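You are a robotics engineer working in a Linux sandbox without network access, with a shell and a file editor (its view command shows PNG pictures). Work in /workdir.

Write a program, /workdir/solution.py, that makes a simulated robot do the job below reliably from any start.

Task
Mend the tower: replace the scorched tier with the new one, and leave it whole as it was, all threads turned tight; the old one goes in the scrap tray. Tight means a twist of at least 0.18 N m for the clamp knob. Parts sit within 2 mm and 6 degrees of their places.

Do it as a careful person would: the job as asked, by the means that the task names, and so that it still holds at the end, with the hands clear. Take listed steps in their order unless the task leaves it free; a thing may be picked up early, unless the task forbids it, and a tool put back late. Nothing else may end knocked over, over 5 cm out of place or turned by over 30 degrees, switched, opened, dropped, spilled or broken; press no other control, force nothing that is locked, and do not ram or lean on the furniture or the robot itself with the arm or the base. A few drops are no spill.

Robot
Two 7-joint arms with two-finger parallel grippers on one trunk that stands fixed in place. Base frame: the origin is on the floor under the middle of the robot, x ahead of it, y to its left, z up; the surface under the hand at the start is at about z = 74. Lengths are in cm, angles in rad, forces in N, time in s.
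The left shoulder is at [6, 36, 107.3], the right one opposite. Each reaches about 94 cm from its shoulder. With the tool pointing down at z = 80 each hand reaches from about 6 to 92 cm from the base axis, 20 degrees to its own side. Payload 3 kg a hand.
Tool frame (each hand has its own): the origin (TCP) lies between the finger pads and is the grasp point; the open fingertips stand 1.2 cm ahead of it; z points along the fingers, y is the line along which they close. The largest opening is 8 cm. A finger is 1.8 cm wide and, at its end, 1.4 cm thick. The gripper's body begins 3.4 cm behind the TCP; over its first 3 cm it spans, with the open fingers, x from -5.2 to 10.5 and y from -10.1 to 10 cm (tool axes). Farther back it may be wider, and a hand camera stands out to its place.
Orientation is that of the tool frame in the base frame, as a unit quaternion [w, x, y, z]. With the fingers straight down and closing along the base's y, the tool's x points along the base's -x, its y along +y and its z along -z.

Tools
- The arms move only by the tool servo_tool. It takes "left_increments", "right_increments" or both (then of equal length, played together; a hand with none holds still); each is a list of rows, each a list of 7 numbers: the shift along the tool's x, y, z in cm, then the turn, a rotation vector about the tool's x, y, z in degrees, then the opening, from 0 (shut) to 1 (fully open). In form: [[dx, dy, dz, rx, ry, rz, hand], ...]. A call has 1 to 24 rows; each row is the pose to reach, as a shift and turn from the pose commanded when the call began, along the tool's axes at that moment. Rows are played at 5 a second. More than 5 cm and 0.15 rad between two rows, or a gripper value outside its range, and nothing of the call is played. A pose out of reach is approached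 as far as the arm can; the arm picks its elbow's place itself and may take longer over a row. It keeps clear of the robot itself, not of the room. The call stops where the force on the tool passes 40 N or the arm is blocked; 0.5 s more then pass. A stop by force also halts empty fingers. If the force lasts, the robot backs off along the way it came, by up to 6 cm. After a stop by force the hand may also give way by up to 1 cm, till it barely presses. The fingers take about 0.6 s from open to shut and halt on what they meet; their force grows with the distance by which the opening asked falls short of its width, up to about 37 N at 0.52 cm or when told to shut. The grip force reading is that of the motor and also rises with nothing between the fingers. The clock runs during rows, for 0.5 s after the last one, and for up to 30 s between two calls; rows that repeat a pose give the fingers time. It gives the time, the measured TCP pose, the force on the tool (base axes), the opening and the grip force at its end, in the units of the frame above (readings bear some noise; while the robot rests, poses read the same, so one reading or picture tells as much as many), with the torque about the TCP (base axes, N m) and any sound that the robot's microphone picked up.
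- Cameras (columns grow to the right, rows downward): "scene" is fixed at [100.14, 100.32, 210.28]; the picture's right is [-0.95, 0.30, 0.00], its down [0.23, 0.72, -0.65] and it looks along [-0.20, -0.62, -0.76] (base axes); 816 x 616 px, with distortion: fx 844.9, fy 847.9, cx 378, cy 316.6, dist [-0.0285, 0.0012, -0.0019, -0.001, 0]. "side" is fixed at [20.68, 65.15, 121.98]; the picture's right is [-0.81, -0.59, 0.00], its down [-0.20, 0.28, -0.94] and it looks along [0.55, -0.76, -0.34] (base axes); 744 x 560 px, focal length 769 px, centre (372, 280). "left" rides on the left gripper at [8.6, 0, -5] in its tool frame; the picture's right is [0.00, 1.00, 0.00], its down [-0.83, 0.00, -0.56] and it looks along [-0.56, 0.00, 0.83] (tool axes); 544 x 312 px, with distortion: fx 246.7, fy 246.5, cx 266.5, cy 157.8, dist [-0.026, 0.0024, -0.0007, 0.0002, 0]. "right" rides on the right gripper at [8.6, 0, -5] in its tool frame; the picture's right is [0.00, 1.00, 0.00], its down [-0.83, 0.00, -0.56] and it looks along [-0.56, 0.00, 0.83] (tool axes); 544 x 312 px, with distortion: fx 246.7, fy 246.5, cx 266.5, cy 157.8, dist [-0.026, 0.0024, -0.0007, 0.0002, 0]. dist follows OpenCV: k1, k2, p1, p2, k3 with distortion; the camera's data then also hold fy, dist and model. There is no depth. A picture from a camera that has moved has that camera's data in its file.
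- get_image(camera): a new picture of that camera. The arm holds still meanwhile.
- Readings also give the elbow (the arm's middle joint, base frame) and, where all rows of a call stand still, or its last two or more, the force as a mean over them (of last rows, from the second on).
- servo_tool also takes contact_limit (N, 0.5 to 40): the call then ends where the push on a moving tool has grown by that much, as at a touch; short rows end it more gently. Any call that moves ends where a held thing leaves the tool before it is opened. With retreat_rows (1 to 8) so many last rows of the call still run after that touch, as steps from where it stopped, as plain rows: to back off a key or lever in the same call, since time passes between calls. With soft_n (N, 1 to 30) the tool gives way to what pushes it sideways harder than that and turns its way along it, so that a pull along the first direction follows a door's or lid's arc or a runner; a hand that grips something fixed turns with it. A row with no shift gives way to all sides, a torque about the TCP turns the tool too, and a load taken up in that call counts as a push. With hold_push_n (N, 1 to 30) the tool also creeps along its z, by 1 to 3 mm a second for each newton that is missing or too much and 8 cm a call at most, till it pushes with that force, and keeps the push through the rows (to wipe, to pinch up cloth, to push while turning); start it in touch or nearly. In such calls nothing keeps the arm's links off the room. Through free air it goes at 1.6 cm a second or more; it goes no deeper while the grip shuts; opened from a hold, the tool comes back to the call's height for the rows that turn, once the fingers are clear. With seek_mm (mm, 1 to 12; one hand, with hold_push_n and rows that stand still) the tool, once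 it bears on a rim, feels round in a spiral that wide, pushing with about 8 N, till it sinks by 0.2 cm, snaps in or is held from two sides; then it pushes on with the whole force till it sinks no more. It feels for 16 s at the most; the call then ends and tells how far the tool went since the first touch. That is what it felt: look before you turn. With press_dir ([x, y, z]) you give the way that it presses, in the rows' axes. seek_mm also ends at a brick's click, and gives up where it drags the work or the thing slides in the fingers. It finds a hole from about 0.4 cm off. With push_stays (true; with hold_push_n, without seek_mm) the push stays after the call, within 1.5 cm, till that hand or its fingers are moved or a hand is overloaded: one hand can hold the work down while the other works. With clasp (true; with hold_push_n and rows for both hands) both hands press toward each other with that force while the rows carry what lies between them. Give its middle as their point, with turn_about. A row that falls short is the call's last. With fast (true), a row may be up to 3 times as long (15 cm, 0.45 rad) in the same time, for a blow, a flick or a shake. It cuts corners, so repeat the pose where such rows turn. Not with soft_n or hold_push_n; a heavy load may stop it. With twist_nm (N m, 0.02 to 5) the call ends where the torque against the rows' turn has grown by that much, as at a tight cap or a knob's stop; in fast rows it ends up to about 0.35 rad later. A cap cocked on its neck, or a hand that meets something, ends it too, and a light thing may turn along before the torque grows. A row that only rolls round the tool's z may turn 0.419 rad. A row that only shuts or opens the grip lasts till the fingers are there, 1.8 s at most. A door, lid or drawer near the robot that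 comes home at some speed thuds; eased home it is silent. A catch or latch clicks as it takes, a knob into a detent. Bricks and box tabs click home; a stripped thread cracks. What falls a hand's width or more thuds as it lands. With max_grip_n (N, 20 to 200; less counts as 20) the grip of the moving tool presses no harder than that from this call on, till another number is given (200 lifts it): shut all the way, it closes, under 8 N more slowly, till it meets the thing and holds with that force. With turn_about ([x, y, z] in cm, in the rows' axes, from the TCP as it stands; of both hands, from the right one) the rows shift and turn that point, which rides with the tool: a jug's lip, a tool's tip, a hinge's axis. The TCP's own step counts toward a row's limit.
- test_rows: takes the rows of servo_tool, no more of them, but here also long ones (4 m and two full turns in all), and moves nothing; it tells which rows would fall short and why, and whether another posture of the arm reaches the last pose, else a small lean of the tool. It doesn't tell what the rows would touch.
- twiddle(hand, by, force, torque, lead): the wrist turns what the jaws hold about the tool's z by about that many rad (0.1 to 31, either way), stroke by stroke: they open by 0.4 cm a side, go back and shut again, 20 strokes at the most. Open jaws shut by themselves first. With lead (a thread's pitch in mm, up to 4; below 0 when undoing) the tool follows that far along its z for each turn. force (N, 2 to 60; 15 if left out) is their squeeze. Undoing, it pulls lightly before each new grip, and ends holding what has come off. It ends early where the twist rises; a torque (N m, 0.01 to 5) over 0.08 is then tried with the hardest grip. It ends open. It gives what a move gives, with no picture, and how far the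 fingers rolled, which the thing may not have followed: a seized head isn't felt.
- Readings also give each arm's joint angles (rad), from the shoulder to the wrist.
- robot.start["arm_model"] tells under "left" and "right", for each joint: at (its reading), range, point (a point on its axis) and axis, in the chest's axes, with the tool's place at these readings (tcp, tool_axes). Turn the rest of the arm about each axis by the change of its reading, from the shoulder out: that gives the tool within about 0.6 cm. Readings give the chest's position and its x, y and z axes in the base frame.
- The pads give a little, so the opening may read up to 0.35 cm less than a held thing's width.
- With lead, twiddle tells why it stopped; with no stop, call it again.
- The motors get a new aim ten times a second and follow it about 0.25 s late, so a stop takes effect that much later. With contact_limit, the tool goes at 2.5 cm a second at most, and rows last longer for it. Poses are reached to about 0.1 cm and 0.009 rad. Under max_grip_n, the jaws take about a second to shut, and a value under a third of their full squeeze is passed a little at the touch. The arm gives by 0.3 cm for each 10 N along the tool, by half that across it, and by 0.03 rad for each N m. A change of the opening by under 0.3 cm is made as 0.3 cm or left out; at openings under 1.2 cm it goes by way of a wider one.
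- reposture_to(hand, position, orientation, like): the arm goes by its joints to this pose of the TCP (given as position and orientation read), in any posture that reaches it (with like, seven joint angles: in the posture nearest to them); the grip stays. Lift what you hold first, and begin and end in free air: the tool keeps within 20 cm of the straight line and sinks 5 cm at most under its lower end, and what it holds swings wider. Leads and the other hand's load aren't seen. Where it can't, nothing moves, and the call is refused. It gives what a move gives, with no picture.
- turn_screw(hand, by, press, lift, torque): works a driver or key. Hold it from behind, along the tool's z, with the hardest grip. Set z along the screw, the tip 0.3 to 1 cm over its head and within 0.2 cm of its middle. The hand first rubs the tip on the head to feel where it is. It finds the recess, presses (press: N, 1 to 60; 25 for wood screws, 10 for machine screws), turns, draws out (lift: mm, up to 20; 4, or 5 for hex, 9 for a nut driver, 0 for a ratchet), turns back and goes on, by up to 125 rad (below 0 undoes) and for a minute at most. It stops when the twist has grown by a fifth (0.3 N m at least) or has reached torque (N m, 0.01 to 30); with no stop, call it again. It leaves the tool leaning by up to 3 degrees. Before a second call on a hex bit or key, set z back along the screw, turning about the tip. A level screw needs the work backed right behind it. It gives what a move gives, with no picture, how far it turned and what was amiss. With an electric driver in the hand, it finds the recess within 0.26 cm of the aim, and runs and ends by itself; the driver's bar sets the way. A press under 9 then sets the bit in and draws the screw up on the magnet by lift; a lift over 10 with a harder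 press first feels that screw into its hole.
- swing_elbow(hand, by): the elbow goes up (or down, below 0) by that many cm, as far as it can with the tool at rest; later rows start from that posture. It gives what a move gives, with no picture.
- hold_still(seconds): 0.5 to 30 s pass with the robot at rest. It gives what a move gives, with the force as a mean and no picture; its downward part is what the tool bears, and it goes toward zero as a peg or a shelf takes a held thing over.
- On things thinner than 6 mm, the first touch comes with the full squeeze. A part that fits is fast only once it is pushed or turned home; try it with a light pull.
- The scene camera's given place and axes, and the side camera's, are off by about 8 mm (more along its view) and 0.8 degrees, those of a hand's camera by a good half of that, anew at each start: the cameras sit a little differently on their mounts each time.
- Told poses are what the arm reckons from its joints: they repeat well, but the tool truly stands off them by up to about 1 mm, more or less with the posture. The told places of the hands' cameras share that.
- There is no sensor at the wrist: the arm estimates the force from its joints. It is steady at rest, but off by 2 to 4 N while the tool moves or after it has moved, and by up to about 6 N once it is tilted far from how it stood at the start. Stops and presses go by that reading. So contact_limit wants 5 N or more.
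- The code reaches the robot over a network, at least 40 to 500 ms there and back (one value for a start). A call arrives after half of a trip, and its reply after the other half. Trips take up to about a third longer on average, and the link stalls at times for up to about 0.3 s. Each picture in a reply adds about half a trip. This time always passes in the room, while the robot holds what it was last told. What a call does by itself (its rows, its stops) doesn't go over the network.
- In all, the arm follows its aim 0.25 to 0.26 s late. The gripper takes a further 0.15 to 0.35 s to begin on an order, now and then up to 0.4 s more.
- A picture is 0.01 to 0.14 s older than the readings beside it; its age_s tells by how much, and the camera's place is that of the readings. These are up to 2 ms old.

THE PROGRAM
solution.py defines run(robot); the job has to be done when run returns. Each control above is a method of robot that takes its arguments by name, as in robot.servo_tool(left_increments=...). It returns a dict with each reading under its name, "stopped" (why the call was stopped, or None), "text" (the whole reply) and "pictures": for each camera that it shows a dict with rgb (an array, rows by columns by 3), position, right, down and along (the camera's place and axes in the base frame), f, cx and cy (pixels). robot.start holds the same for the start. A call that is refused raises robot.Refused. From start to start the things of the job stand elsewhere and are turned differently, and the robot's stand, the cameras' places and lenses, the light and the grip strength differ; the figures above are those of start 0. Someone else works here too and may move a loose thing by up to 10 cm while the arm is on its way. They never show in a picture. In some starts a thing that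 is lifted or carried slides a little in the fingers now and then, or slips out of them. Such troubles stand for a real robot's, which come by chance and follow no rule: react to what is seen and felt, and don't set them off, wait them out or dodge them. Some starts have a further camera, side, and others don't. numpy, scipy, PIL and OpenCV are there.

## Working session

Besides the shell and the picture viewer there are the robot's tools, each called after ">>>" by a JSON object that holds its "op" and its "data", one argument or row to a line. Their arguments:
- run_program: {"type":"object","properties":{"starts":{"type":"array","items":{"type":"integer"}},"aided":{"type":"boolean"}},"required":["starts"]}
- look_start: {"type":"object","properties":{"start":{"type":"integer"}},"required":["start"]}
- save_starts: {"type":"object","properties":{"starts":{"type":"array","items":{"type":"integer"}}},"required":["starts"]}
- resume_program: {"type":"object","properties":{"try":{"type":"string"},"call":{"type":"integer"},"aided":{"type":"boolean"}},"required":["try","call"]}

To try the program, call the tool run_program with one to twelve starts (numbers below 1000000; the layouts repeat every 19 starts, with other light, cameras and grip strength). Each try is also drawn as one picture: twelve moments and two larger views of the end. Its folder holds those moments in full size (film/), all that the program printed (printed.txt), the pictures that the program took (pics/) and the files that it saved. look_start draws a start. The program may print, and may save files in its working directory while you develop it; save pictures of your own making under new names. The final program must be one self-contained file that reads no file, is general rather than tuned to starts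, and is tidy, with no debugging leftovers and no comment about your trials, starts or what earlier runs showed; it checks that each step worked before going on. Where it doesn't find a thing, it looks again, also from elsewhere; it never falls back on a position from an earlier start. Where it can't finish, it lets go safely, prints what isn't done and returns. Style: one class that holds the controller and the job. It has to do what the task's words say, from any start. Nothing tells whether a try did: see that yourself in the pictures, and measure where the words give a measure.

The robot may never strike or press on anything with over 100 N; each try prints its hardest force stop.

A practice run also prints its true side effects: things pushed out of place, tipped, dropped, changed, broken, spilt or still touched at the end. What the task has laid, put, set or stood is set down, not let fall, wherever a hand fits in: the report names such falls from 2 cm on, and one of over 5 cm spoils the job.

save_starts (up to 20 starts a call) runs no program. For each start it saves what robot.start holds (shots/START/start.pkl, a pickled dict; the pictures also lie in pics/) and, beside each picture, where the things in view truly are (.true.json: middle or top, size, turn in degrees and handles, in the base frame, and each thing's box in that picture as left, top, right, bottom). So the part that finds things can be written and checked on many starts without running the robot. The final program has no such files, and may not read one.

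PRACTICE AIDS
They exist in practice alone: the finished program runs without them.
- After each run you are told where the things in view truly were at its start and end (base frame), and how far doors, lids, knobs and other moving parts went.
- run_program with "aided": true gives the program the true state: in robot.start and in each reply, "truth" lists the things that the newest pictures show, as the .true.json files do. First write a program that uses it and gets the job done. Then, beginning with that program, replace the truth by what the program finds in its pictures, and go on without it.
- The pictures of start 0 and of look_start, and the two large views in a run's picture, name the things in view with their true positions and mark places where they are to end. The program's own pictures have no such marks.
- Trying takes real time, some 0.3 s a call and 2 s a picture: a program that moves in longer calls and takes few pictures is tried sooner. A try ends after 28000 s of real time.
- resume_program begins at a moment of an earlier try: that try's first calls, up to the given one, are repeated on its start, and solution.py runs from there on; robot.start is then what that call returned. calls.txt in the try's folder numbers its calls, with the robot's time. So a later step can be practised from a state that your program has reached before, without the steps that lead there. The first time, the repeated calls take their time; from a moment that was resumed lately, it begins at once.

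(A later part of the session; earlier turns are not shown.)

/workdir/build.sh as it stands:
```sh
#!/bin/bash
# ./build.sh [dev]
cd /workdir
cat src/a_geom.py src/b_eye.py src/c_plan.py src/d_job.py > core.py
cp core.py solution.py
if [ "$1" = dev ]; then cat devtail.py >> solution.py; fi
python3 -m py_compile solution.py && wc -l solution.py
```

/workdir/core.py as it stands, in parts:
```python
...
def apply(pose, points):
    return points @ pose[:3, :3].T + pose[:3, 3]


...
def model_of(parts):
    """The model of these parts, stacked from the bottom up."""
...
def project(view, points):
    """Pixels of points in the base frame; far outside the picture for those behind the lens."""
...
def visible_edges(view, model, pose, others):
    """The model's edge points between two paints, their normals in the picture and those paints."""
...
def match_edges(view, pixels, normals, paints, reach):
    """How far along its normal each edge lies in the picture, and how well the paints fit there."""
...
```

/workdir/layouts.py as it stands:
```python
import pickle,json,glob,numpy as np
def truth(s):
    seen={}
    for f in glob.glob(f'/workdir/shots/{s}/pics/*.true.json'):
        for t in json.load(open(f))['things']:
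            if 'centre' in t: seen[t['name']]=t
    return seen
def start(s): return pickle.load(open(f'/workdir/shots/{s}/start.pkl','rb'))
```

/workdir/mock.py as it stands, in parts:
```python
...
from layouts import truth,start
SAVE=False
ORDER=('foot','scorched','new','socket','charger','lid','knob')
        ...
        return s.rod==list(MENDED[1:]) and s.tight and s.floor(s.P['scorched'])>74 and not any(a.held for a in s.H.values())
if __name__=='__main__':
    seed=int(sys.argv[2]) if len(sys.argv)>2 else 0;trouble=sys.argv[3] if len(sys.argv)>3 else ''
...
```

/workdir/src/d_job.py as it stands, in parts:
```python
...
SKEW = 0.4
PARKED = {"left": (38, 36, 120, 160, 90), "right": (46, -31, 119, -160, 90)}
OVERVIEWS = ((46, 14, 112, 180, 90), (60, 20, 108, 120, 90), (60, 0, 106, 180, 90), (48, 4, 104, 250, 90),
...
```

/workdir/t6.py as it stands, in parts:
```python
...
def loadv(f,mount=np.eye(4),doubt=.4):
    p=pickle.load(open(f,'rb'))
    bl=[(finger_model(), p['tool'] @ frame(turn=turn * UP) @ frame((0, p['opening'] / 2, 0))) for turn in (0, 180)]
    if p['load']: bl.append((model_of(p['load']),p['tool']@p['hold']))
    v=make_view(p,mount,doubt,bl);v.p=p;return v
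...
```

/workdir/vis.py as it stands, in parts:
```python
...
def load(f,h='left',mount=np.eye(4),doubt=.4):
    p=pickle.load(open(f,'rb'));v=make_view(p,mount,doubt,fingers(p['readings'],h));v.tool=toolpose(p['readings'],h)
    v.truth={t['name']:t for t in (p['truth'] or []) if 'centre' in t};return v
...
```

```bash
cd /workdir && cut -c1-220 mk/8_0/log.txt | sed -n 40,90p
```

```text
   86    #33 servo l 1  [73.0, 30.0, 76.01] F [0, 0, 0] T0.00 o 4.2 q [0.1, 0.8, 0.0, 1.7, -0.0, 0.6, -2.5] e34  
   87    #34 servo l 1  [73.0, 30.0, 76.01] F [0, 0, 0] T0.00 o 5.8 q [0.1, 0.8, 0.0, 1.7, -0.0, 0.6, -2.5] e34  
   89    #35 servo l 6  [73.01, 30.0, 86.51] F [0, 0, 0] T0.00 o 5.8 q [0.1, 0.6, 0.0, 1.7, -0.0, 0.8, -2.5] e34  
   89   look v010 [73. 30. 87. 30. 90.] | foot [ 0.01 -0.    0.  ] y-0 n285 s1.00 e0.15; new [-0.13 -0.   -0.  ] y-0 n60 s1.00 e0.38; knob [-0.    0.01  0.  ] y-24 n35 s1.00 e0.15*
   89 STEP call 36 [('foot', 5), ('tray', 1), ('new', 1), ('leaflet', 1), ('knob', 1)] cpu 14 real 13
   89  plan ('socket', 'charger', 'lid') right (30, 2.7) from -4 to spot [52. 24.] 0
   94    #37 servo l 20  [38.01, 35.98, 120.02] F [0, 0, 0] T0.00 o 5.8 q [-0.1, -0.8, 0.0, 2.4, 0.0, 1.5, -0.4] e35  
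  100    #38 servo r 24  [59.69, 12.12, 94.37] F [0, 0, 0] T0.00 o 8.0 q [0.6, 0.7, 0.2, 1.4, -0.1, 1.0, -2.3] e-20  
  101    #39 servo r 2  [60.54, 14.9, 92.4] F [0, 0, 0] T0.00 o 8.0 q [0.6, 0.8, 0.2, 1.3, -0.1, 1.1, -2.5] e-18  
  101   look v011 [61. 15. 92.  9. 90.] | foot [ 0.01 -0.    0.  ] y-0 n161 s0.97 e1.17; new [-0.13 -0.   -0.  ] y-0 n194 s1.00 e1.27
  105    #41 servo r 16  [60.19, 15.21, 92.4] F [0, 0, 0] T0.00 o 8.0 q [0.8, 0.8, -0.1, 1.3, 0.1, 1.1, -0.8] e-16  
  106   look v012 [ 60.  15.  92. -91.  90.] | foot [ 0.01 -0.    0.  ] y-0 n340 s0.99 e1.20
  110    #43 servo r 16  [63.92, 15.68, 92.4] F [0, 0, 0] T0.00 o 8.0 q [0.9, 1.0, -0.4, 1.0, 0.3, 1.2, 0.8] e-13  
  110   look v013 [ 64.  16.  92. 169.  90.] | foot [ 0.01 -0.    0.  ] y-0 n308 s0.99 e1.18; tray [-0.21 -0.08  0.  ] y0 n106 s0.95 e1.41*; new [-0.13 -0.   -0.  ] y-0 n269 s1.00 e1.28; knob [-0.    0.01  0.  ] y-24 n29
  110  calibrated [ 0.08 -0.    0.5 ] [-0.2  -0.02 -0.01] foot [-0.01  0.01  0.  ] y0
  116    #45 servo r 24  [51.66, 14.76, 92.62] F [0, 0, 0] T0.00 o 8.0 q [1.2, 0.7, -0.2, 1.6, -0.8, 1.2, -1.0] e-12  
  118    #46 servo r 6  [54.42, 20.81, 87.56] F [0, 0, 0] T0.00 o 8.0 q [1.3, 0.8, -0.4, 1.6, -1.3, 0.7, -1.0] e-10  
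  118   look v014 [54. 21. 88. -4. 30.] | foot [-0.01  0.01  0.  ] y0 n358 s1.00 e0.13; tray [ 0.1  -0.06  0.  ] y0 n80 s1.00 e0.30*; new [-0.13 -0.   -0.  ] y-0 n175 s1.00 e0.20; knob [-0.    0.01  0.  ] y-24 n41 s1.00 
  120    #48 servo r 4  [59.61, 20.47, 84.55] F [0, 0, 0] T0.00 o 8.0 q [1.2, 0.9, -0.4, 1.5, -1.3, 0.6, -1.0] e-9  
  120   look v015 [60. 20. 85. -4. 30.] | foot [-0.01  0.01  0.  ] y0 n270 s1.00 e0.12; tray [ 0.1  -0.06  0.  ] y0 n51 s1.00 e0.31; new [-0.13 -0.   -0.  ] y-0 n38 s1.00 e0.21; knob [-0.03 -0.01  0.  ] y-23 n41 s1.00 e0
  121    #50 servo r 2 {'contact_limit': 12} [63.49, 20.2, 82.3] F [0, 0, 0] T0.00 o 8.0 q [1.1, 1.0, -0.4, 1.3, -1.3, 0.6, -1.0] e-9  
  122    #51 servo r 1  [63.49, 20.2, 82.3] F [0, 0, 0] T0.00 o 5.37 q [1.1, 1.0, -0.4, 1.3, -1.3, 0.6, -1.0] e-9  
  125    #52 servo r 10  [63.5, 20.19, 92.0] F [0, 0, 0] T0.00 o 5.37 q [1.1, 0.8, -0.3, 1.4, -1.2, 0.6, -1.2] e-11  
  125   look v016 [64. 20. 92. -4. 30.] | HOLD n44 s0.05 d[0.01 0.01 0.02] r[-0.1  0.2  0. ] sock [0.   0.01 0.  ] y0; tray [ 0.1  -0.06  0.  ] y0 n85 s1.00 e0.31; new [-0.13 -0.   -0.  ] y-0 n145 s0.61 e0.22
  125 STEP call 53 [('foot', 2), ('tray', 1), ('new', 1), ('leaflet', 1), ('knob', 1)] cpu 20 real 19
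  125  plan ('socket', 'charger', 'lid') right (30, 2.7) from -4 to spot [52. 24.] 0
  128    #54 servo r 9  [50.68, 23.98, 79.2] F [0, 0, 0] T0.00 o 5.37 q [1.3, 1.0, -0.3, 1.5, -1.3, 0.7, -0.8] e-7  
  128   look v017 [51. 24. 79.  0. 30.] | HOLD n32 s1.00 d[0.01 0.02 0.02] r[-0.2  0.1 -0.1] sock [-0.02  0.01  0.  ] y0; foot [0.01 0.   0.  ] y0 n205 s1.00 e0.13*; knob [-0.03 -0.01  0.  ] y-23 n17 s1.00 e0.25
  130    #56 servo r 2  [50.7, 24.0, 77.7] F [0, 0, 0] T0.00 o 5.37 q [1.3, 1.0, -0.3, 1.5, -1.4, 0.7, -0.8] e-7  
  131    #57 servo r 4 {'contact_limit': 7} [50.7, 23.99, 76.64] F [0, 0, 0] T0.00 o 5.37 q [1.3, 1.0, -0.3, 1.5, -1.4, 0.7, -0.8] e-7 the force on the tool changed by as much as was asked 
  131   lowered gap -0.06 sock [-0.01  0.01  0.  ] y0
  132    #58 servo r 1  [50.7, 23.99, 76.64] F [0, 0, 0] T0.00 o 6.67 q [1.3, 1.0, -0.3, 1.5, -1.4, 0.7, -0.8] e-7  
  133    #59 servo r 1  [50.7, 23.99, 76.64] F [0, 0, 0] T0.00 o 8.0 q [1.3, 1.0, -0.3, 1.5, -1.4, 0.7, -0.8] e-7  
  135    #60 servo r 6  [41.61, 24.0, 81.89] F [0, 0, 0] T0.00 o 8.0 q [1.4, 0.8, -0.3, 1.7, -1.3, 0.8, -0.8] e-8  
  136   look v018 [42. 24. 82.  0. 30.] | foot [0.01 0.   0.  ] y0 n124 s1.00 e0.18; new [-0.13 -0.   -0.  ] y-0 n55 s1.00 e0.29; sock [0.01 0.   0.  ] y-0 n181 s0.97 e0.13*
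  136 STEP call 61 [('foot', 2), ('tray', 1), ('new', 1), ('leaflet', 1), ('knob', 1), ('socket', 3)] cpu 21 real 20
  136  plan ('scorched',) left (30, 2.7) from 86 to spot [46. -3.] 60
  136 MISHAP the right hand did not get to [  46.  -31.  119. -160.   90.]
  136 STEP call 61 [('foot', 2), ('tray', 1), ('new', 1), ('leaflet', 1), ('knob', 1), ('socket', 3)] cpu 22 real 21
  136  plan ('scorched',) left (30, 2.7) from 86 to spot [46. -3.] 60
  136 MISHAP the right hand did not get to [  46.  -31.  119. -160.   90.]
  136 STEP call 61 [('foot', 2), ('tray', 1), ('new', 1), ('leaflet', 1), ('knob', 1), ('socket', 3)] cpu 22 real 22
  136  plan ('scorched',) left (30, 2.7) from 86 to spot [46. -3.] 60
  136 MISHAP the right hand did not get to [  46.  -31.  119. -160.   90.]
  136 STEP call 61 [('foot', 2), ('tray', 1), ('new', 1), ('leaflet', 1), ('knob', 1), ('socket', 3)] cpu 23 real 22
  136  plan ('scorched',) left (30, 2.7) from 86 to spot [46. -3.] 60
  136 MISHAP the right hand did not get to [  46.  -31.  119. -160.   90.]
  136 STEP call 61 [('foot', 2), ('tray', 1), ('new', 1), ('leaflet', 1), ('knob', 1), ('socket', 3)] cpu 24 real 23
  136  plan ('scorched',) left (30, 2.7) from 86 to spot [46. -3.] 60
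  136 MISHAP the right hand did not get to [  46.  -31.  119. -160.   90.]
  136 STEP call 61 [('foot', 2), ('tray', 1), ('new', 1), ('leaflet', 1), ('knob', 1), ('socket', 3)] cpu 24 real 23
```

```bash
cd /workdir && python3 - <<'EOF'
d=open('src/d_job.py').read()
d=d.replace('PARKED = {"left": (38, 36, 120, 160, 90), "right": (46, -31, 119, -160, 90)}','PARKED = {"left": (44, 42, 118, 110, 90), "right": (52, -33, 116, -105, 90)}')
open('src/d_job.py','w').write(d)
EOF
./build.sh dev; (python3 mock.py "*range(0,19,2)" > mk_a.txt 2>&1 & python3 mock.py "*range(1,19,2)" > mk_b.txt 2>&1; wait); cat mk_a.txt mk_b.txt | cut -c1-250
```

```text
1485 solution.py
0 0 OK  [(196, 'HIT tray by right hand')] 
   Done.
   robot 394 s, real 46 s, calls 187
2 0 OK  [(195, 'HIT tray by right hand')] 
   Done.
   robot 421 s, real 47 s, calls 188
4 0 OK  [(180, 'HIT tray by right hand')] 
   Done.
   robot 388 s, real 42 s, calls 181
6 0 OK  [(191, 'HIT tray by right hand')] 
   Done.
   robot 411 s, real 45 s, calls 183
8 0 FAIL [(193, 'HIT tray by right hand')] 
    52.  -33.  116. -105.   90.].
   Trying anew: the right hand did not get to [  52.  -33.  116. -105.   90.].
   Trying anew: the right hand did not get to [  52.  -33.  116. -105.   90.].
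   Trying anew: the right hand did not get to [  52.  -33.  116. -105.   90.].
   Trying anew: the right hand did not get to [  52.  -33.  116. -105.   90.].
   Trying anew: the right hand did not get to [  52.  -33.  116. -105.   90.].
   Traceback (most recent call last):
     File "<string>", line 137, in run
     File "<string>", line 1338, in work
     File "<string>", line 810, in park
     File "<string>", line 777, in travel
   Mishap: the right hand did not get to [  52.  -33.  116. -105.   90.]
   
   robot 228 s, real 34 s, calls 121
10 0 OK  [(177, 'HIT tray by right hand')] 
   Done.
   robot 385 s, real 40 s, calls 178
12 0 FAIL [(190, 'HIT tray by right hand')] 
    52.  -33.  116. -105.   90.].
   Trying anew: the right hand did not get to [  52.  -33.  116. -105.   90.].
   Trying anew: the right hand did not get to [  52.  -33.  116. -105.   90.].
   Trying anew: the right hand did not get to [  52.  -33.  116. -105.   90.].
   Trying anew: the right hand did not get to [  52.  -33.  116. -105.   90.].
   Trying anew: the right hand did not get to [  52.  -33.  116. -105.   90.].
   Traceback (most recent call last):
     File "<string>", line 137, in run
     File "<string>", line 1338, in work
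     File "<string>", line 810, in park
     File "<string>", line 777, in travel
   Mishap: the right hand did not get to [  52.  -33.  116. -105.   90.]
   
   robot 227 s, real 29 s, calls 120
14 0 OK  [(194, 'HIT tray by right hand')] 
   Trying anew: the foot is no longer where it was.
   Done.
   robot 404 s, real 51 s, calls 189
16 0 OK  [(178, 'HIT tray by right hand')] 
   Done.
   robot 387 s, real 43 s, calls 178
18 0 OK  [(182, '(reposture dev 1.1)'), (190, 'HIT tray by right hand'), (197, '(reposture dev 2.6)')] 
   Done.
   robot 412 s, real 45 s, calls 193
1 0 OK  [(185, 'HIT tray by right hand')] 
   Done.
   robot 403 s, real 45 s, calls 178
3 0 OK  [(191, 'HIT tray by right hand')] 
   Done.
   robot 381 s, real 46 s, calls 178
5 0 OK  [(195, 'HIT tray by right hand'), (415, '(reposture dev 1.0)')] 
   Done.
   robot 418 s, real 47 s, calls 182
7 0 OK  [(197, 'HIT tray by right hand'), (304, '(seek 0.32)'), (315, '(seek 0.00)')] 
   Trying anew: the knob part does not go down the rod.
   Done.
   robot 474 s, real 47 s, calls 213
9 0 FAIL [(190, 'HIT tray by right hand')] 
    52.  -33.  116. -105.   90.].
   Trying anew: the right hand did not get to [  52.  -33.  116. -105.   90.].
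   Trying anew: the right hand did not get to [  52.  -33.  116. -105.   90.].
   Trying anew: the right hand did not get to [  52.  -33.  116. -105.   90.].
   Trying anew: the right hand did not get to [  52.  -33.  116. -105.   90.].
   Trying anew: the right hand did not get to [  52.  -33.  116. -105.   90.].
   Traceback (most recent call last):
     File "<string>", line 137, in run
     File "<string>", line 1338, in work
     File "<string>", line 810, in park
     File "<string>", line 777, in travel
   Mishap: the right hand did not get to [  52.  -33.  116. -105.   90.]
   
   robot 192 s, real 26 s, calls 100
11 0 OK  [(196, 'HIT tray by right hand')] 
   Done.
   robot 392 s, real 40 s, calls 186
13 0 OK  [(180, 'HIT tray by left hand')] 
   Done.
   robot 388 s, real 40 s, calls 189
15 0 OK  [(178, 'HIT tray by right hand')] 
   Done.
   robot 389 s, real 41 s, calls 182
17 0 FAIL [(196, 'HIT tray by right hand')] 
    52.  -33.  116. -105.   90.].
   Trying anew: the right hand did not get to [  52.  -33.  116. -105.   90.].
   Trying anew: the right hand did not get to [  52.  -33.  116. -105.   90.].
   Trying anew: the right hand did not get to [  52.  -33.  116. -105.   90.].
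   Trying anew: the right hand did not get to [  52.  -33.  116. -105.   90.].
   Trying anew: the right hand did not get to [  52.  -33.  116. -105.   90.].
   Traceback (most recent call last):
     File "<string>", line 137, in run
     File "<string>", line 1338, in work
     File "<string>", line 810, in park
     File "<string>", line 777, in travel
   Mishap: the right hand did not get to [  52.  -33.  116. -105.   90.]
   
   robot 231 s, real 35 s, calls 119
```

```bash
cd /workdir && for n in 8 9 12 17; do grep -B6 -m1 MISHAP mk/${n}_0/log.txt | cut -c1-200; echo; done; grep -B12 -A12 -m1 "seek" mk/7_0/log.txt | cut -c1-250;  grep -B3 -A3 -m1 MISHAP mk/14_0/log.txt | cut -c1-250; grep -B1 -A1 repos mk/18_0/log.txt | cut -c1-200
```

```text
  224    #118 servo r 1  [64.74, 19.08, 78.65] F [0, 0, 0] T0.00 o 6.67 q [0.7, 1.1, 0.0, 1.3, 1.6, 0.7, 0.9] e-17  
  225    #119 servo r 1  [64.74, 19.08, 78.65] F [0, 0, 0] T0.00 o 8.0 q [0.7, 1.1, 0.0, 1.3, 1.6, 0.7, 0.9] e-17  
  227    #120 servo r 6  [64.12, 10.01, 83.89] F [0, 0, 0] T0.00 o 8.0 q [0.5, 0.8, 0.0, 1.6, 1.7, 0.8, 0.8] e-21  
  228   look v035 [64. 10. 84. 86. 30.] | foot [0.01 0.   0.  ] y0 n319 s1.00 e0.13*; knob [-0.01 -0.05 -0.  ] y-23 n39 s1.00 e0.22; sock [ 0.   -0.01 -0.  ] y-0 n268 s0.99 e0.16*
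  228 STEP call 121 [('foot', 2), ('tray', 1), ('leaflet', 1), ('knob', 1), ('socket', 3), ('scorched', 1)] cpu 214 real 32
  228  plan ('socket', 'charger', 'lid') right (30, 2.7) from -0 to foot [64.81 20.1 ] -4
  228 MISHAP the right hand did not get to [42. 24. 82. -0. 30.]

  189    #97 servo r 1  [64.99, -13.51, 77.04] F [0, 0, 0] T0.00 o 6.67 q [0.5, 0.7, -0.2, 1.9, 0.2, 0.6, -0.6] e-24  
  190    #98 servo r 1  [64.99, -13.51, 77.04] F [0, 0, 0] T0.00 o 8.0 q [0.5, 0.7, -0.2, 1.9, 0.2, 0.6, -0.6] e-24  
  192    #99 servo r 6  [65.0, -13.51, 87.54] F [0, 0, 0] T0.00 o 8.0 q [0.6, 0.5, -0.2, 1.9, 0.2, 0.7, -0.6] e-25  
  192   look v030 [  65.  -14.   88. -130.   90.] | foot [-0.04 -0.05  0.  ] y-0 n228 s1.00 e0.22; tray [-0.01  0.    0.  ] y-0 n154 s1.00 e0.13; knob [-0.04 -0.01 -0.  ] y-1 n32 s1.00 e0.29; scor [-0
  192 STEP call 100 [('foot', 1), ('tray', 1), ('new', 1), ('leaflet', 1), ('knob', 1), ('socket', 3), ('scorched', 1)] cpu 211 real 25
  192  plan ('new',) left (30, 2.7) from 81 to foot [57.66 13.35] 51
  192 MISHAP the right hand did not get to [  52.  -33.  116. -105.   90.]

  224    #117 servo r 1  [74.5, 13.04, 78.64] F [0, 0, 0] T0.00 o 6.67 q [0.6, 1.2, -0.1, 1.0, 1.6, 0.7, 1.1] e-19  
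  225    #118 servo r 1  [74.5, 13.04, 78.64] F [0, 0, 0] T0.00 o 8.0 q [0.6, 1.2, -0.1, 1.0, 1.6, 0.7, 1.1] e-19  
  227    #119 servo r 6  [72.78, 4.1, 83.87] F [0, 0, 0] T0.00 o 8.0 q [0.5, 0.9, -0.1, 1.5, 1.6, 0.8, 0.9] e-23  
  227   look v035 [73.  4. 84. 79. 30.] | foot [-0.   -0.    0.01] y0 n335 s1.00 e0.13*; tray [-0.   -0.01  0.  ] y0 n16 s1.00 e0.34; sock [-0.02 -0.05 -0.  ] y0 n270 s0.96 e0.17*
  227 STEP call 120 [('foot', 2), ('tray', 1), ('leaflet', 1), ('knob', 1), ('socket', 3), ('scorched', 1)] cpu 283 real 28
  227  plan ('socket', 'charger', 'lid') left (30, 2.7) from -90 to foot [74.7 14. ] -101
  227 MISHAP the right hand did not get to [  52.  -33.  116. -105.   90.]

  228    #116 servo r 1  [67.58, 3.86, 78.64] F [0, 0, 0] T0.00 o 6.67 q [0.5, 0.9, 0.0, 1.6, 1.9, 0.7, 0.7] e-22  
  229    #117 servo r 1  [67.58, 3.86, 78.64] F [0, 0, 0] T0.00 o 8.0 q [0.5, 0.9, 0.0, 1.6, 1.9, 0.7, 0.7] e-22  
  231    #118 servo r 6  [64.76, -4.79, 83.89] F [0, 0, 0] T0.00 o 8.0 q [0.4, 0.6, -0.0, 1.9, 1.9, 0.8, 0.6] e-26  
  231   look v035 [65. -5. 84. 72. 30.] | foot [ 0. -0. -0.] y-0 n330 s1.00 e0.13*; knob [-0.    0.02  0.  ] y44 n41 s1.00 e0.20*; sock [-0.01  0.01 -0.  ] y0 n92 s0.97 e0.25
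  231 STEP call 119 [('foot', 2), ('tray', 1), ('leaflet', 1), ('knob', 1), ('socket', 3), ('scorched', 1)] cpu 365 real 33
  231  plan ('socket', 'charger', 'lid') left (30, 2.7) from -106 to foot [67.9  4.8] -108
  231 MISHAP the right hand did not get to [  52.  -33.  116. -105.   90.]

  286    #152 servo l 4  [76.0, 24.0, 79.0] F [0, 0, 0] T0.00 o 2.9 q [0.2, 0.9, 0.0, 1.5, -0.0, 0.8, -2.7] e31  
  287   look v044 [76. 24. 79. 15. 90.] | HOLD n22 s1.00 d[ 0.02  0.   -0.01] r[-0.1  0.3 -0.1] knob [-0. -0.  0.] y-27; foot [ 0.  0. -0.] y-0 n71 s0.99 e0.19
  287 STEP call 153 [('foot', 5), ('tray', 1), ('leaflet', 1), ('scorched', 1)] cpu 177 real 39
  287  plan ('knob',) left (90, 2.0) from 15 to foot [66.2 12.4] 15
  290    #154 servo l 12  [66.19, 12.4, 99.99] F [0, 0, 0] T0.00 o 2.9 q [0.3, 0.4, 0.1, 1.8, -0.0, 1.0, -2.5] e30  
  290   look v045 [ 66.  12. 100.  15.  90.] | HOLD n22 s0.64 d[ 0.03  0.   -0.03] r[-0.1 -0.  -0.1] knob [-0. -0.  0.] y-27; foot [-0. -0. -0.] y0 n194 s1.00 e0.15*; tray [-0.01 -0.   -0.  ] y0 n51 s1.00 e0.26; scor [-0.01  0.01 -0.  ] y0 n16 s1.00 
  292    #156 servo l 5  [66.2, 12.4, 91.99] F [0, 0, 0] T0.00 o 2.9 q [0.3, 0.5, 0.1, 1.8, -0.0, 0.8, -2.5] e29  
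  293   look v046 [66. 12. 92. 15. 90.] | HOLD n20 s0.65 d[ 0.03 -0.   -0.02] r[-0.1  0.2 -0.1] SLID knob [0.37 0.1  0.39] y-27; foot [-0. -0. -0.] y0 n288 s1.00 e0.13*; tray [-0.01 -0.   -0.  ] y0 n20 s1.00 e0.50
  294    #158 servo l 1  [65.81, 12.3, 90.08] F [0, 0, 0] T0.00 o 2.9 q [0.3, 0.5, 0.0, 1.9, -0.1, 0.8, -2.5] e28  
  295    #159 servo l 4 {'contact_limit': 7} [65.81, 12.3, 90.02] F [0, 0, 0] T0.00 o 2.9 q [0.3, 0.5, 0.0, 1.9, -0.1, 0.8, -2.5] e28 the force on the tool changed by as much as was asked 
  296    #160 servo l 4 {'contact_limit': 7} [65.81, 12.3, 90.02] F [0, 0, 0] T0.00 o 2.9 q [0.3, 0.5, 0.0, 1.9, -0.1, 0.8, -2.5] e28 the force on the tool changed by as much as was asked 
  296   lowered gap 0.94 knob [0.36 0.09 0.41] y-27 tilt3
  304    #161 servo l 2 {'hold_push_n': 8, 'seek_mm': 4.0} [66.11, 12.38, 89.42] F [0, 0, 0] T0.00 o 2.9 q [0.3, 0.5, 0.0, 1.9, -0.1, 0.7, -2.5] e28 it sank and bears again 
  305    #162 servo l 1 {'contact_limit': 7} [66.11, 12.38, 89.42] F [0, 0, 0] T0.00 o 2.9 q [0.3, 0.5, 0.0, 1.9, -0.1, 0.7, -2.5] e28 the force on the tool changed by as much as was asked 
  306    #163 servo l 1 {'contact_limit': 7} [66.11, 12.38, 89.42] F [0, 0, 0] T0.00 o 2.9 q [0.3, 0.5, 0.0, 1.9, -0.1, 0.7, -2.5] e28 the force on the tool changed by as much as was asked 
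  306   lowered gap 0.34 knob [0.35 0.09 0.41] y-27 tilt3
  315    #164 servo l 2 {'hold_push_n': 8, 'seek_mm': 4.0} [66.11, 12.38, 89.42] F [0, 0, 0] T0.00 o 2.9 q [0.3, 0.5, 0.0, 1.9, -0.1, 0.7, -2.5] e28 it sank and bears again 
  316    #165 servo l 1 {'contact_limit': 7} [66.11, 12.38, 89.42] F [0, 0, 0] T0.00 o 2.9 q [0.3, 0.5, 0.0, 1.9, -0.1, 0.7, -2.5] e28 the force on the tool changed by as much as was asked 
  317    #166 servo l 1 {'contact_limit': 7} [66.11, 12.38, 89.42] F [0, 0, 0] T0.00 o 2.9 q [0.3, 0.5, 0.0, 1.9, -0.1, 0.7, -2.5] e28 the force on the tool changed by as much as was asked 
  317   lowered gap 0.34 knob [0.35 0.09 0.41] y-27 tilt3
  326    #167 servo l 2 {'hold_push_n': 8, 'seek_mm': 4.0} [66.11, 12.38, 89.42] F [0, 0, 0] T0.00 o 2.9 q [0.3, 0.5, 0.0, 1.9, -0.1, 0.7, -2.5] e28 it sank and bears again 
  327    #168 servo l 1 {'contact_limit': 7} [66.11, 12.38, 89.42] F [0, 0, 0] T0.00 o 2.9 q [0.3, 0.5, 0.0, 1.9, -0.1, 0.7, -2.5] e28 the force on the tool changed by as much as was asked 
  328    #169 servo l 1 {'contact_limit': 7} [66.11, 12.38, 89.42] F [0, 0, 0] T0.00 o 2.9 q [0.3, 0.5, 0.0, 1.9, -0.1, 0.7, -2.5] e28 the force on the tool changed by as much as was asked 
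  328   lowered gap 0.34 knob [0.35 0.09 0.41] y-27 tilt3
  337    #170 servo l 2 {'hold_push_n': 8, 'seek_mm': 4.0} [66.11, 12.38, 89.42] F [0, 0, 0] T0.00 o 2.9 q [0.3, 0.5, 0.0, 1.9, -0.1, 0.7, -2.5] e28 it sank and bears again 
  123  plan ('scorched',) left (30, 2.7) from 54 to spot [70.  3.] 45
  126    #62 servo l 10  [69.29, 2.31, 79.19] F [0, 0, 0] T0.00 o 5.37 q [0.9, 1.0, -0.3, 1.5, -1.0, 1.0, -0.9] e13  
  126   look v019 [69.  2. 79. 45. 30.] | HOLD n122 s0.58 d[ 0.01  0.01 -0.01] r[ 0.2 -0.1  0.2] scor [-0.01  0.   -0.  ] y-0; foot [ 0.01 -0.   -0.  ] y-0 n144 s0.19 e0.18; knob [ 0.  0. -0.] y0 n39 s0.00 e0.42
  126 MISHAP the foot is no longer where it was
  126 STEP call 63 [('tray', 1), ('new', 1), ('leaflet', 1), ('socket', 3)] cpu 308 real 22
  127  identify ['tray [-0.29 -0.02 -0.  ] y-0 e0.4', 'new [-0.17  0.02 -0.  ] y-0 e0.2', 'leaf [-0.19 -0.1  -0.  ] y-0 e0.2', 'sock [ 0.01 -0.02  0.  ] y-0 e0.2'] missing [('foot',), ('knob',)]
  132    #65 servo l 24  [47.91, 13.03, 106.88] F [0, 0, 0] T0.00 o 5.37 q [0.7, -0.2, -0.2, 2.2, 0.0, 1.1, 0.3] e35  
   11    #6 servo l 1  [65.19, 3.52, 99.8] F [0, 0, 0] T0.00 o 8.0 q [0.2, 0.5, 0.4, 1.6, -0.2, 1.1, -0.7] e29  
   13    #7 repos l 0  [65.18, 3.51, 99.79] F [0, 0, 0] T0.00 o 8.0 q [0.5, 0.5, 0.0, 1.6, 0.0, 1.1, -0.8] e26  
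   17    #8 servo l 15  [65.19, 3.52, 99.8] F [0, 0, 0] T0.00 o 8.0 q [0.3, 0.5, 0.2, 1.6, -0.1, 1.1, -2.5] e28  
--
  103    #46 servo l 2  [61.52, 5.16, 91.46] F [0, 0, 0] T0.00 o 5.37 q [1.1, 0.5, -0.4, 2.0, -1.4, 0.8, -0.8] e19  
  105    #47 repos l 0  [61.53, 5.15, 91.5] F [0, 0, 0] T0.00 o 5.37 q [0.7, 0.4, 0.0, 2.0, -1.5, 0.9, -0.8] e23  
  107    #48 servo l 9  [50.88, 14.36, 79.21] F [0, 0, 0] T0.00 o 5.37 q [0.7, 0.5, -0.0, 2.4, -1.7, 1.0, -0.3] e22  
--
  119    #56 servo l 15  [43.96, 40.89, 117.49] F [0, 0, 0] T0.00 o 8.0 q [0.4, -0.6, -0.4, 2.3, -0.3, 1.4, -1.1] e44  
  121    #57 repos l 0  [43.95, 40.89, 117.45] F [0, 0, 0] T0.00 o 8.0 q [-0.1, -0.6, 0.0, 2.3, -0.0, 1.4, -1.4] e35  
  122    #58 servo l 1  [44.0, 42.0, 118.0] F [0, 0, 0] T0.00 o 8.0 q [-0.1, -0.6, -0.0, 2.3, -0.0, 1.4, -1.4] e35  
--
  134    #63 servo r 15  [65.27, 3.61, 90.11] F [0, 0, 0] T0.00 o 8.0 q [0.9, 0.7, -0.4, 1.5, 0.3, 1.0, 0.7] e-17  
  136    #64 repos r 0  [65.24, 3.65, 90.12] F [0, 0, 0] T0.00 o 8.0 q [0.6, 0.7, 0.0, 1.5, -0.0, 1.0, 0.9] e-21  
  137    #65 servo r 1  [65.26, 3.61, 90.11] F [0, 0, 0] T0.00 o 8.0 q [0.6, 0.7, -0.0, 1.5, 0.0, 1.0, 1.0] e-21  
--
  167    #84 servo r 4  [59.33, -9.12, 86.57] F [0, 0, 0] T0.00 o 8.0 q [0.2, 0.5, 0.4, 2.0, -0.8, 0.9, -1.0] e-29  
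  169    #85 repos r 0  [59.3, -9.08, 86.59] F [0, 0, 0] T0.00 o 8.0 q [0.5, 0.5, 0.0, 2.0, -0.5, 0.8, -1.1] e-25  
  170    #86 servo r 1  [59.2, -8.9, 86.56] F [0, 0, 0] T0.00 o 8.0 q [0.5, 0.5, 0.0, 2.0, -0.5, 0.8, -1.2] e-25  
--
  180   look v027 [79. -7. 88. 12. 70.] | HOLD n147 s0.99 d[ 0.    0.   -0.01] r[ 0.  -0.1  0. ] scor [ 0.  0. -0.] y-0; foot [0.01 0.   0.01] y0 n100 s0.99 e0.19; tray [-0.    0.    0.01] y-0 n98 s1.
  182    #96 repos r 0  [78.92, -7.11, 87.57] F [0, 0, 0] T0.00 o 5.37 q [0.4, 0.8, 0.0, 1.5, -0.1, 0.5, -2.9] e-25  
  184    #97 servo r 5  [83.79, -6.0, 81.11] F [0, 0, 0] T0.00 o 5.37 q [0.4, 1.1, 0.0, 1.1, -0.1, 0.6, -2.9] e-24  
--
  195    #105 servo r 13  [65.64, -19.61, 90.54] F [0, 0, 0] T0.00 o 8.0 q [0.9, 0.5, -0.8, 2.2, -1.0, -0.1, -1.6] e-24  
  197    #106 repos r 0  [65.61, -19.6, 90.52] F [0, 0, 0] T0.00 o 8.0 q [0.2, 0.4, 0.0, 2.1, -1.5, 0.2, -1.4] e-32  
  199    #107 servo r 5  [67.49, -19.91, 81.95] F [0, 0, 0] T0.00 o 8.0 q [0.2, 0.6, 0.1, 2.1, -2.5, 0.6, -0.4] e-30  
--
  228    #126 servo r 5  [58.52, 2.62, 92.62] F [0, 0, 0] T0.00 o 8.0 q [0.5, 0.8, 0.4, 1.4, -0.9, 1.6, -0.7] e-19  
  230    #127 repos r 0  [58.51, 2.61, 92.65] F [0, 0, 0] T0.00 o 8.0 q [0.8, 0.7, 0.0, 1.4, -0.7, 1.5, -0.8] e-16  
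  233    #128 servo r 12  [52.03, -33.01, 115.99] F [0, 0, 0] T0.00 o 8.0 q [0.4, -0.3, -0.3, 2.2, -0.1, 1.3, -1.2] e-39  
  236    #129 servo l 9  [43.48, 25.59, 100.33] F [0, 0, 0] T0.00 o 8.0 q [0.0, -0.4, 0.4, 2.7, -0.5, 0.9, -1.2] e33  
  238    #130 repos l 0  [43.45, 25.6, 100.31] F [0, 0, 0] T0.00 o 8.0 q [0.5, -0.3, 0.0, 2.6, -0.6, 1.0, -1.1] e37  
  240    #131 servo l 9  [42.96, 9.86, 81.96] F [0, 0, 0] T0.00 o 8.0 q [0.7, 0.4, 0.2, 2.5, -1.6, 1.1, -0.3] e23  
--
  266    #149 servo l 9  [69.5, 11.59, 92.49] F [0, 0, 0] T0.00 o 8.0 q [-0.0, 0.5, 0.5, 1.8, -0.6, 0.7, -2.1] e33  
  268    #150 repos l 0  [69.51, 11.58, 92.49] F [0, 0, 0] T0.00 o 8.0 q [0.4, 0.5, 0.0, 1.8, -0.2, 0.7, -2.3] e28  
  269    #151 servo l 4  [73.01, 15.01, 86.51] F [0, 0, 0] T0.00 o 8.0 q [0.2, 0.7, 0.1, 1.6, -0.1, 0.9, -2.5] e29  
--
  297    #170 servo l 8  [65.2, 3.6, 99.82] F [0, 0, 0] T0.00 o 5.8 q [0.8, 0.5, -0.4, 1.6, 0.2, 1.1, 1.2] e22  
  299    #171 repos l 0  [65.2, 3.58, 99.85] F [0, 0, 0] T0.00 o 5.8 q [0.5, 0.4, 0.0, 1.6, -0.0, 1.1, 1.4] e26  
  300    #172 servo l 1  [65.2, 3.6, 99.81] F [0, 0, 0] T0.00 o 5.8 q [0.5, 0.4, -0.0, 1.6, 0.0, 1.1, 1.4] e26  
```

```bash
cd /workdir && sed -i 's/^SAVE=False/SAVE=bool(os.environ.get("SAVE"))/' mock.py && SAVE=1 python3 mock.py 14 && cat > pv.py <<'EOF'
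"""pv.py out.png pkl... : pictures with the believed piles drawn"""
from t6 import *
def show(f,sc=2):
    p=pickle.load(open(f,'rb'));v=loadv(f,p['mount'],p['doubt'])
    im=cv2.resize(p['rgb'][...,::-1],None,fx=sc,fy=sc,interpolation=cv2.INTER_CUBIC)
    items=[(model_of(q['parts']),q['pose']) for q in p['piles']];bl=v.blinds
    for k,(m,T) in enumerate(items+bl[2:]):
        v.blinds=bl if k<len(items) else bl[:2]
        P,N,pa=visible_edges(v,m,T,items[:k]+items[k+1:])
        if not len(P): continue
        px=project(v,apply(T,P));d,w=match_edges(v,px,N,pa,2)
        for q,dd,ww in zip(px,d,w):
            cv2.circle(im,tuple(int(x) for x in ((q+.5)*sc-.5)*16),16,(0,255,0) if abs(dd)<1 and ww>.15 else (0,0,255) if ww>.15 else (255,0,255),-1,cv2.LINE_AA,4)
    cv2.putText(im,f[-8:-4],(5,20),0,.7,(0,255,255),2)
    return im
if __name__=='__main__':
    fs=sys.argv[2:];ims=[show(f,2 if len(fs)<3 else 1.25 if len(fs)<9 else 1) for f in fs];c=1 if len(ims)<3 else 2 if len(ims)<9 else 3
    while len(ims)%c: ims.append(0*ims[0])
    cv2.imwrite(sys.argv[1],np.vstack([np.hstack(ims[i:i+c]) for i in range(0,len(ims),c)]))
EOF
python3 pv.py v/a.png mk/14_0/v019.pkl
```

```text
14 0 OK  [(194, 'HIT tray by right hand')] 
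   Trying anew: the foot is no longer where it was.
   Done.
   robot 404 s, real 47 s, calls 189
```

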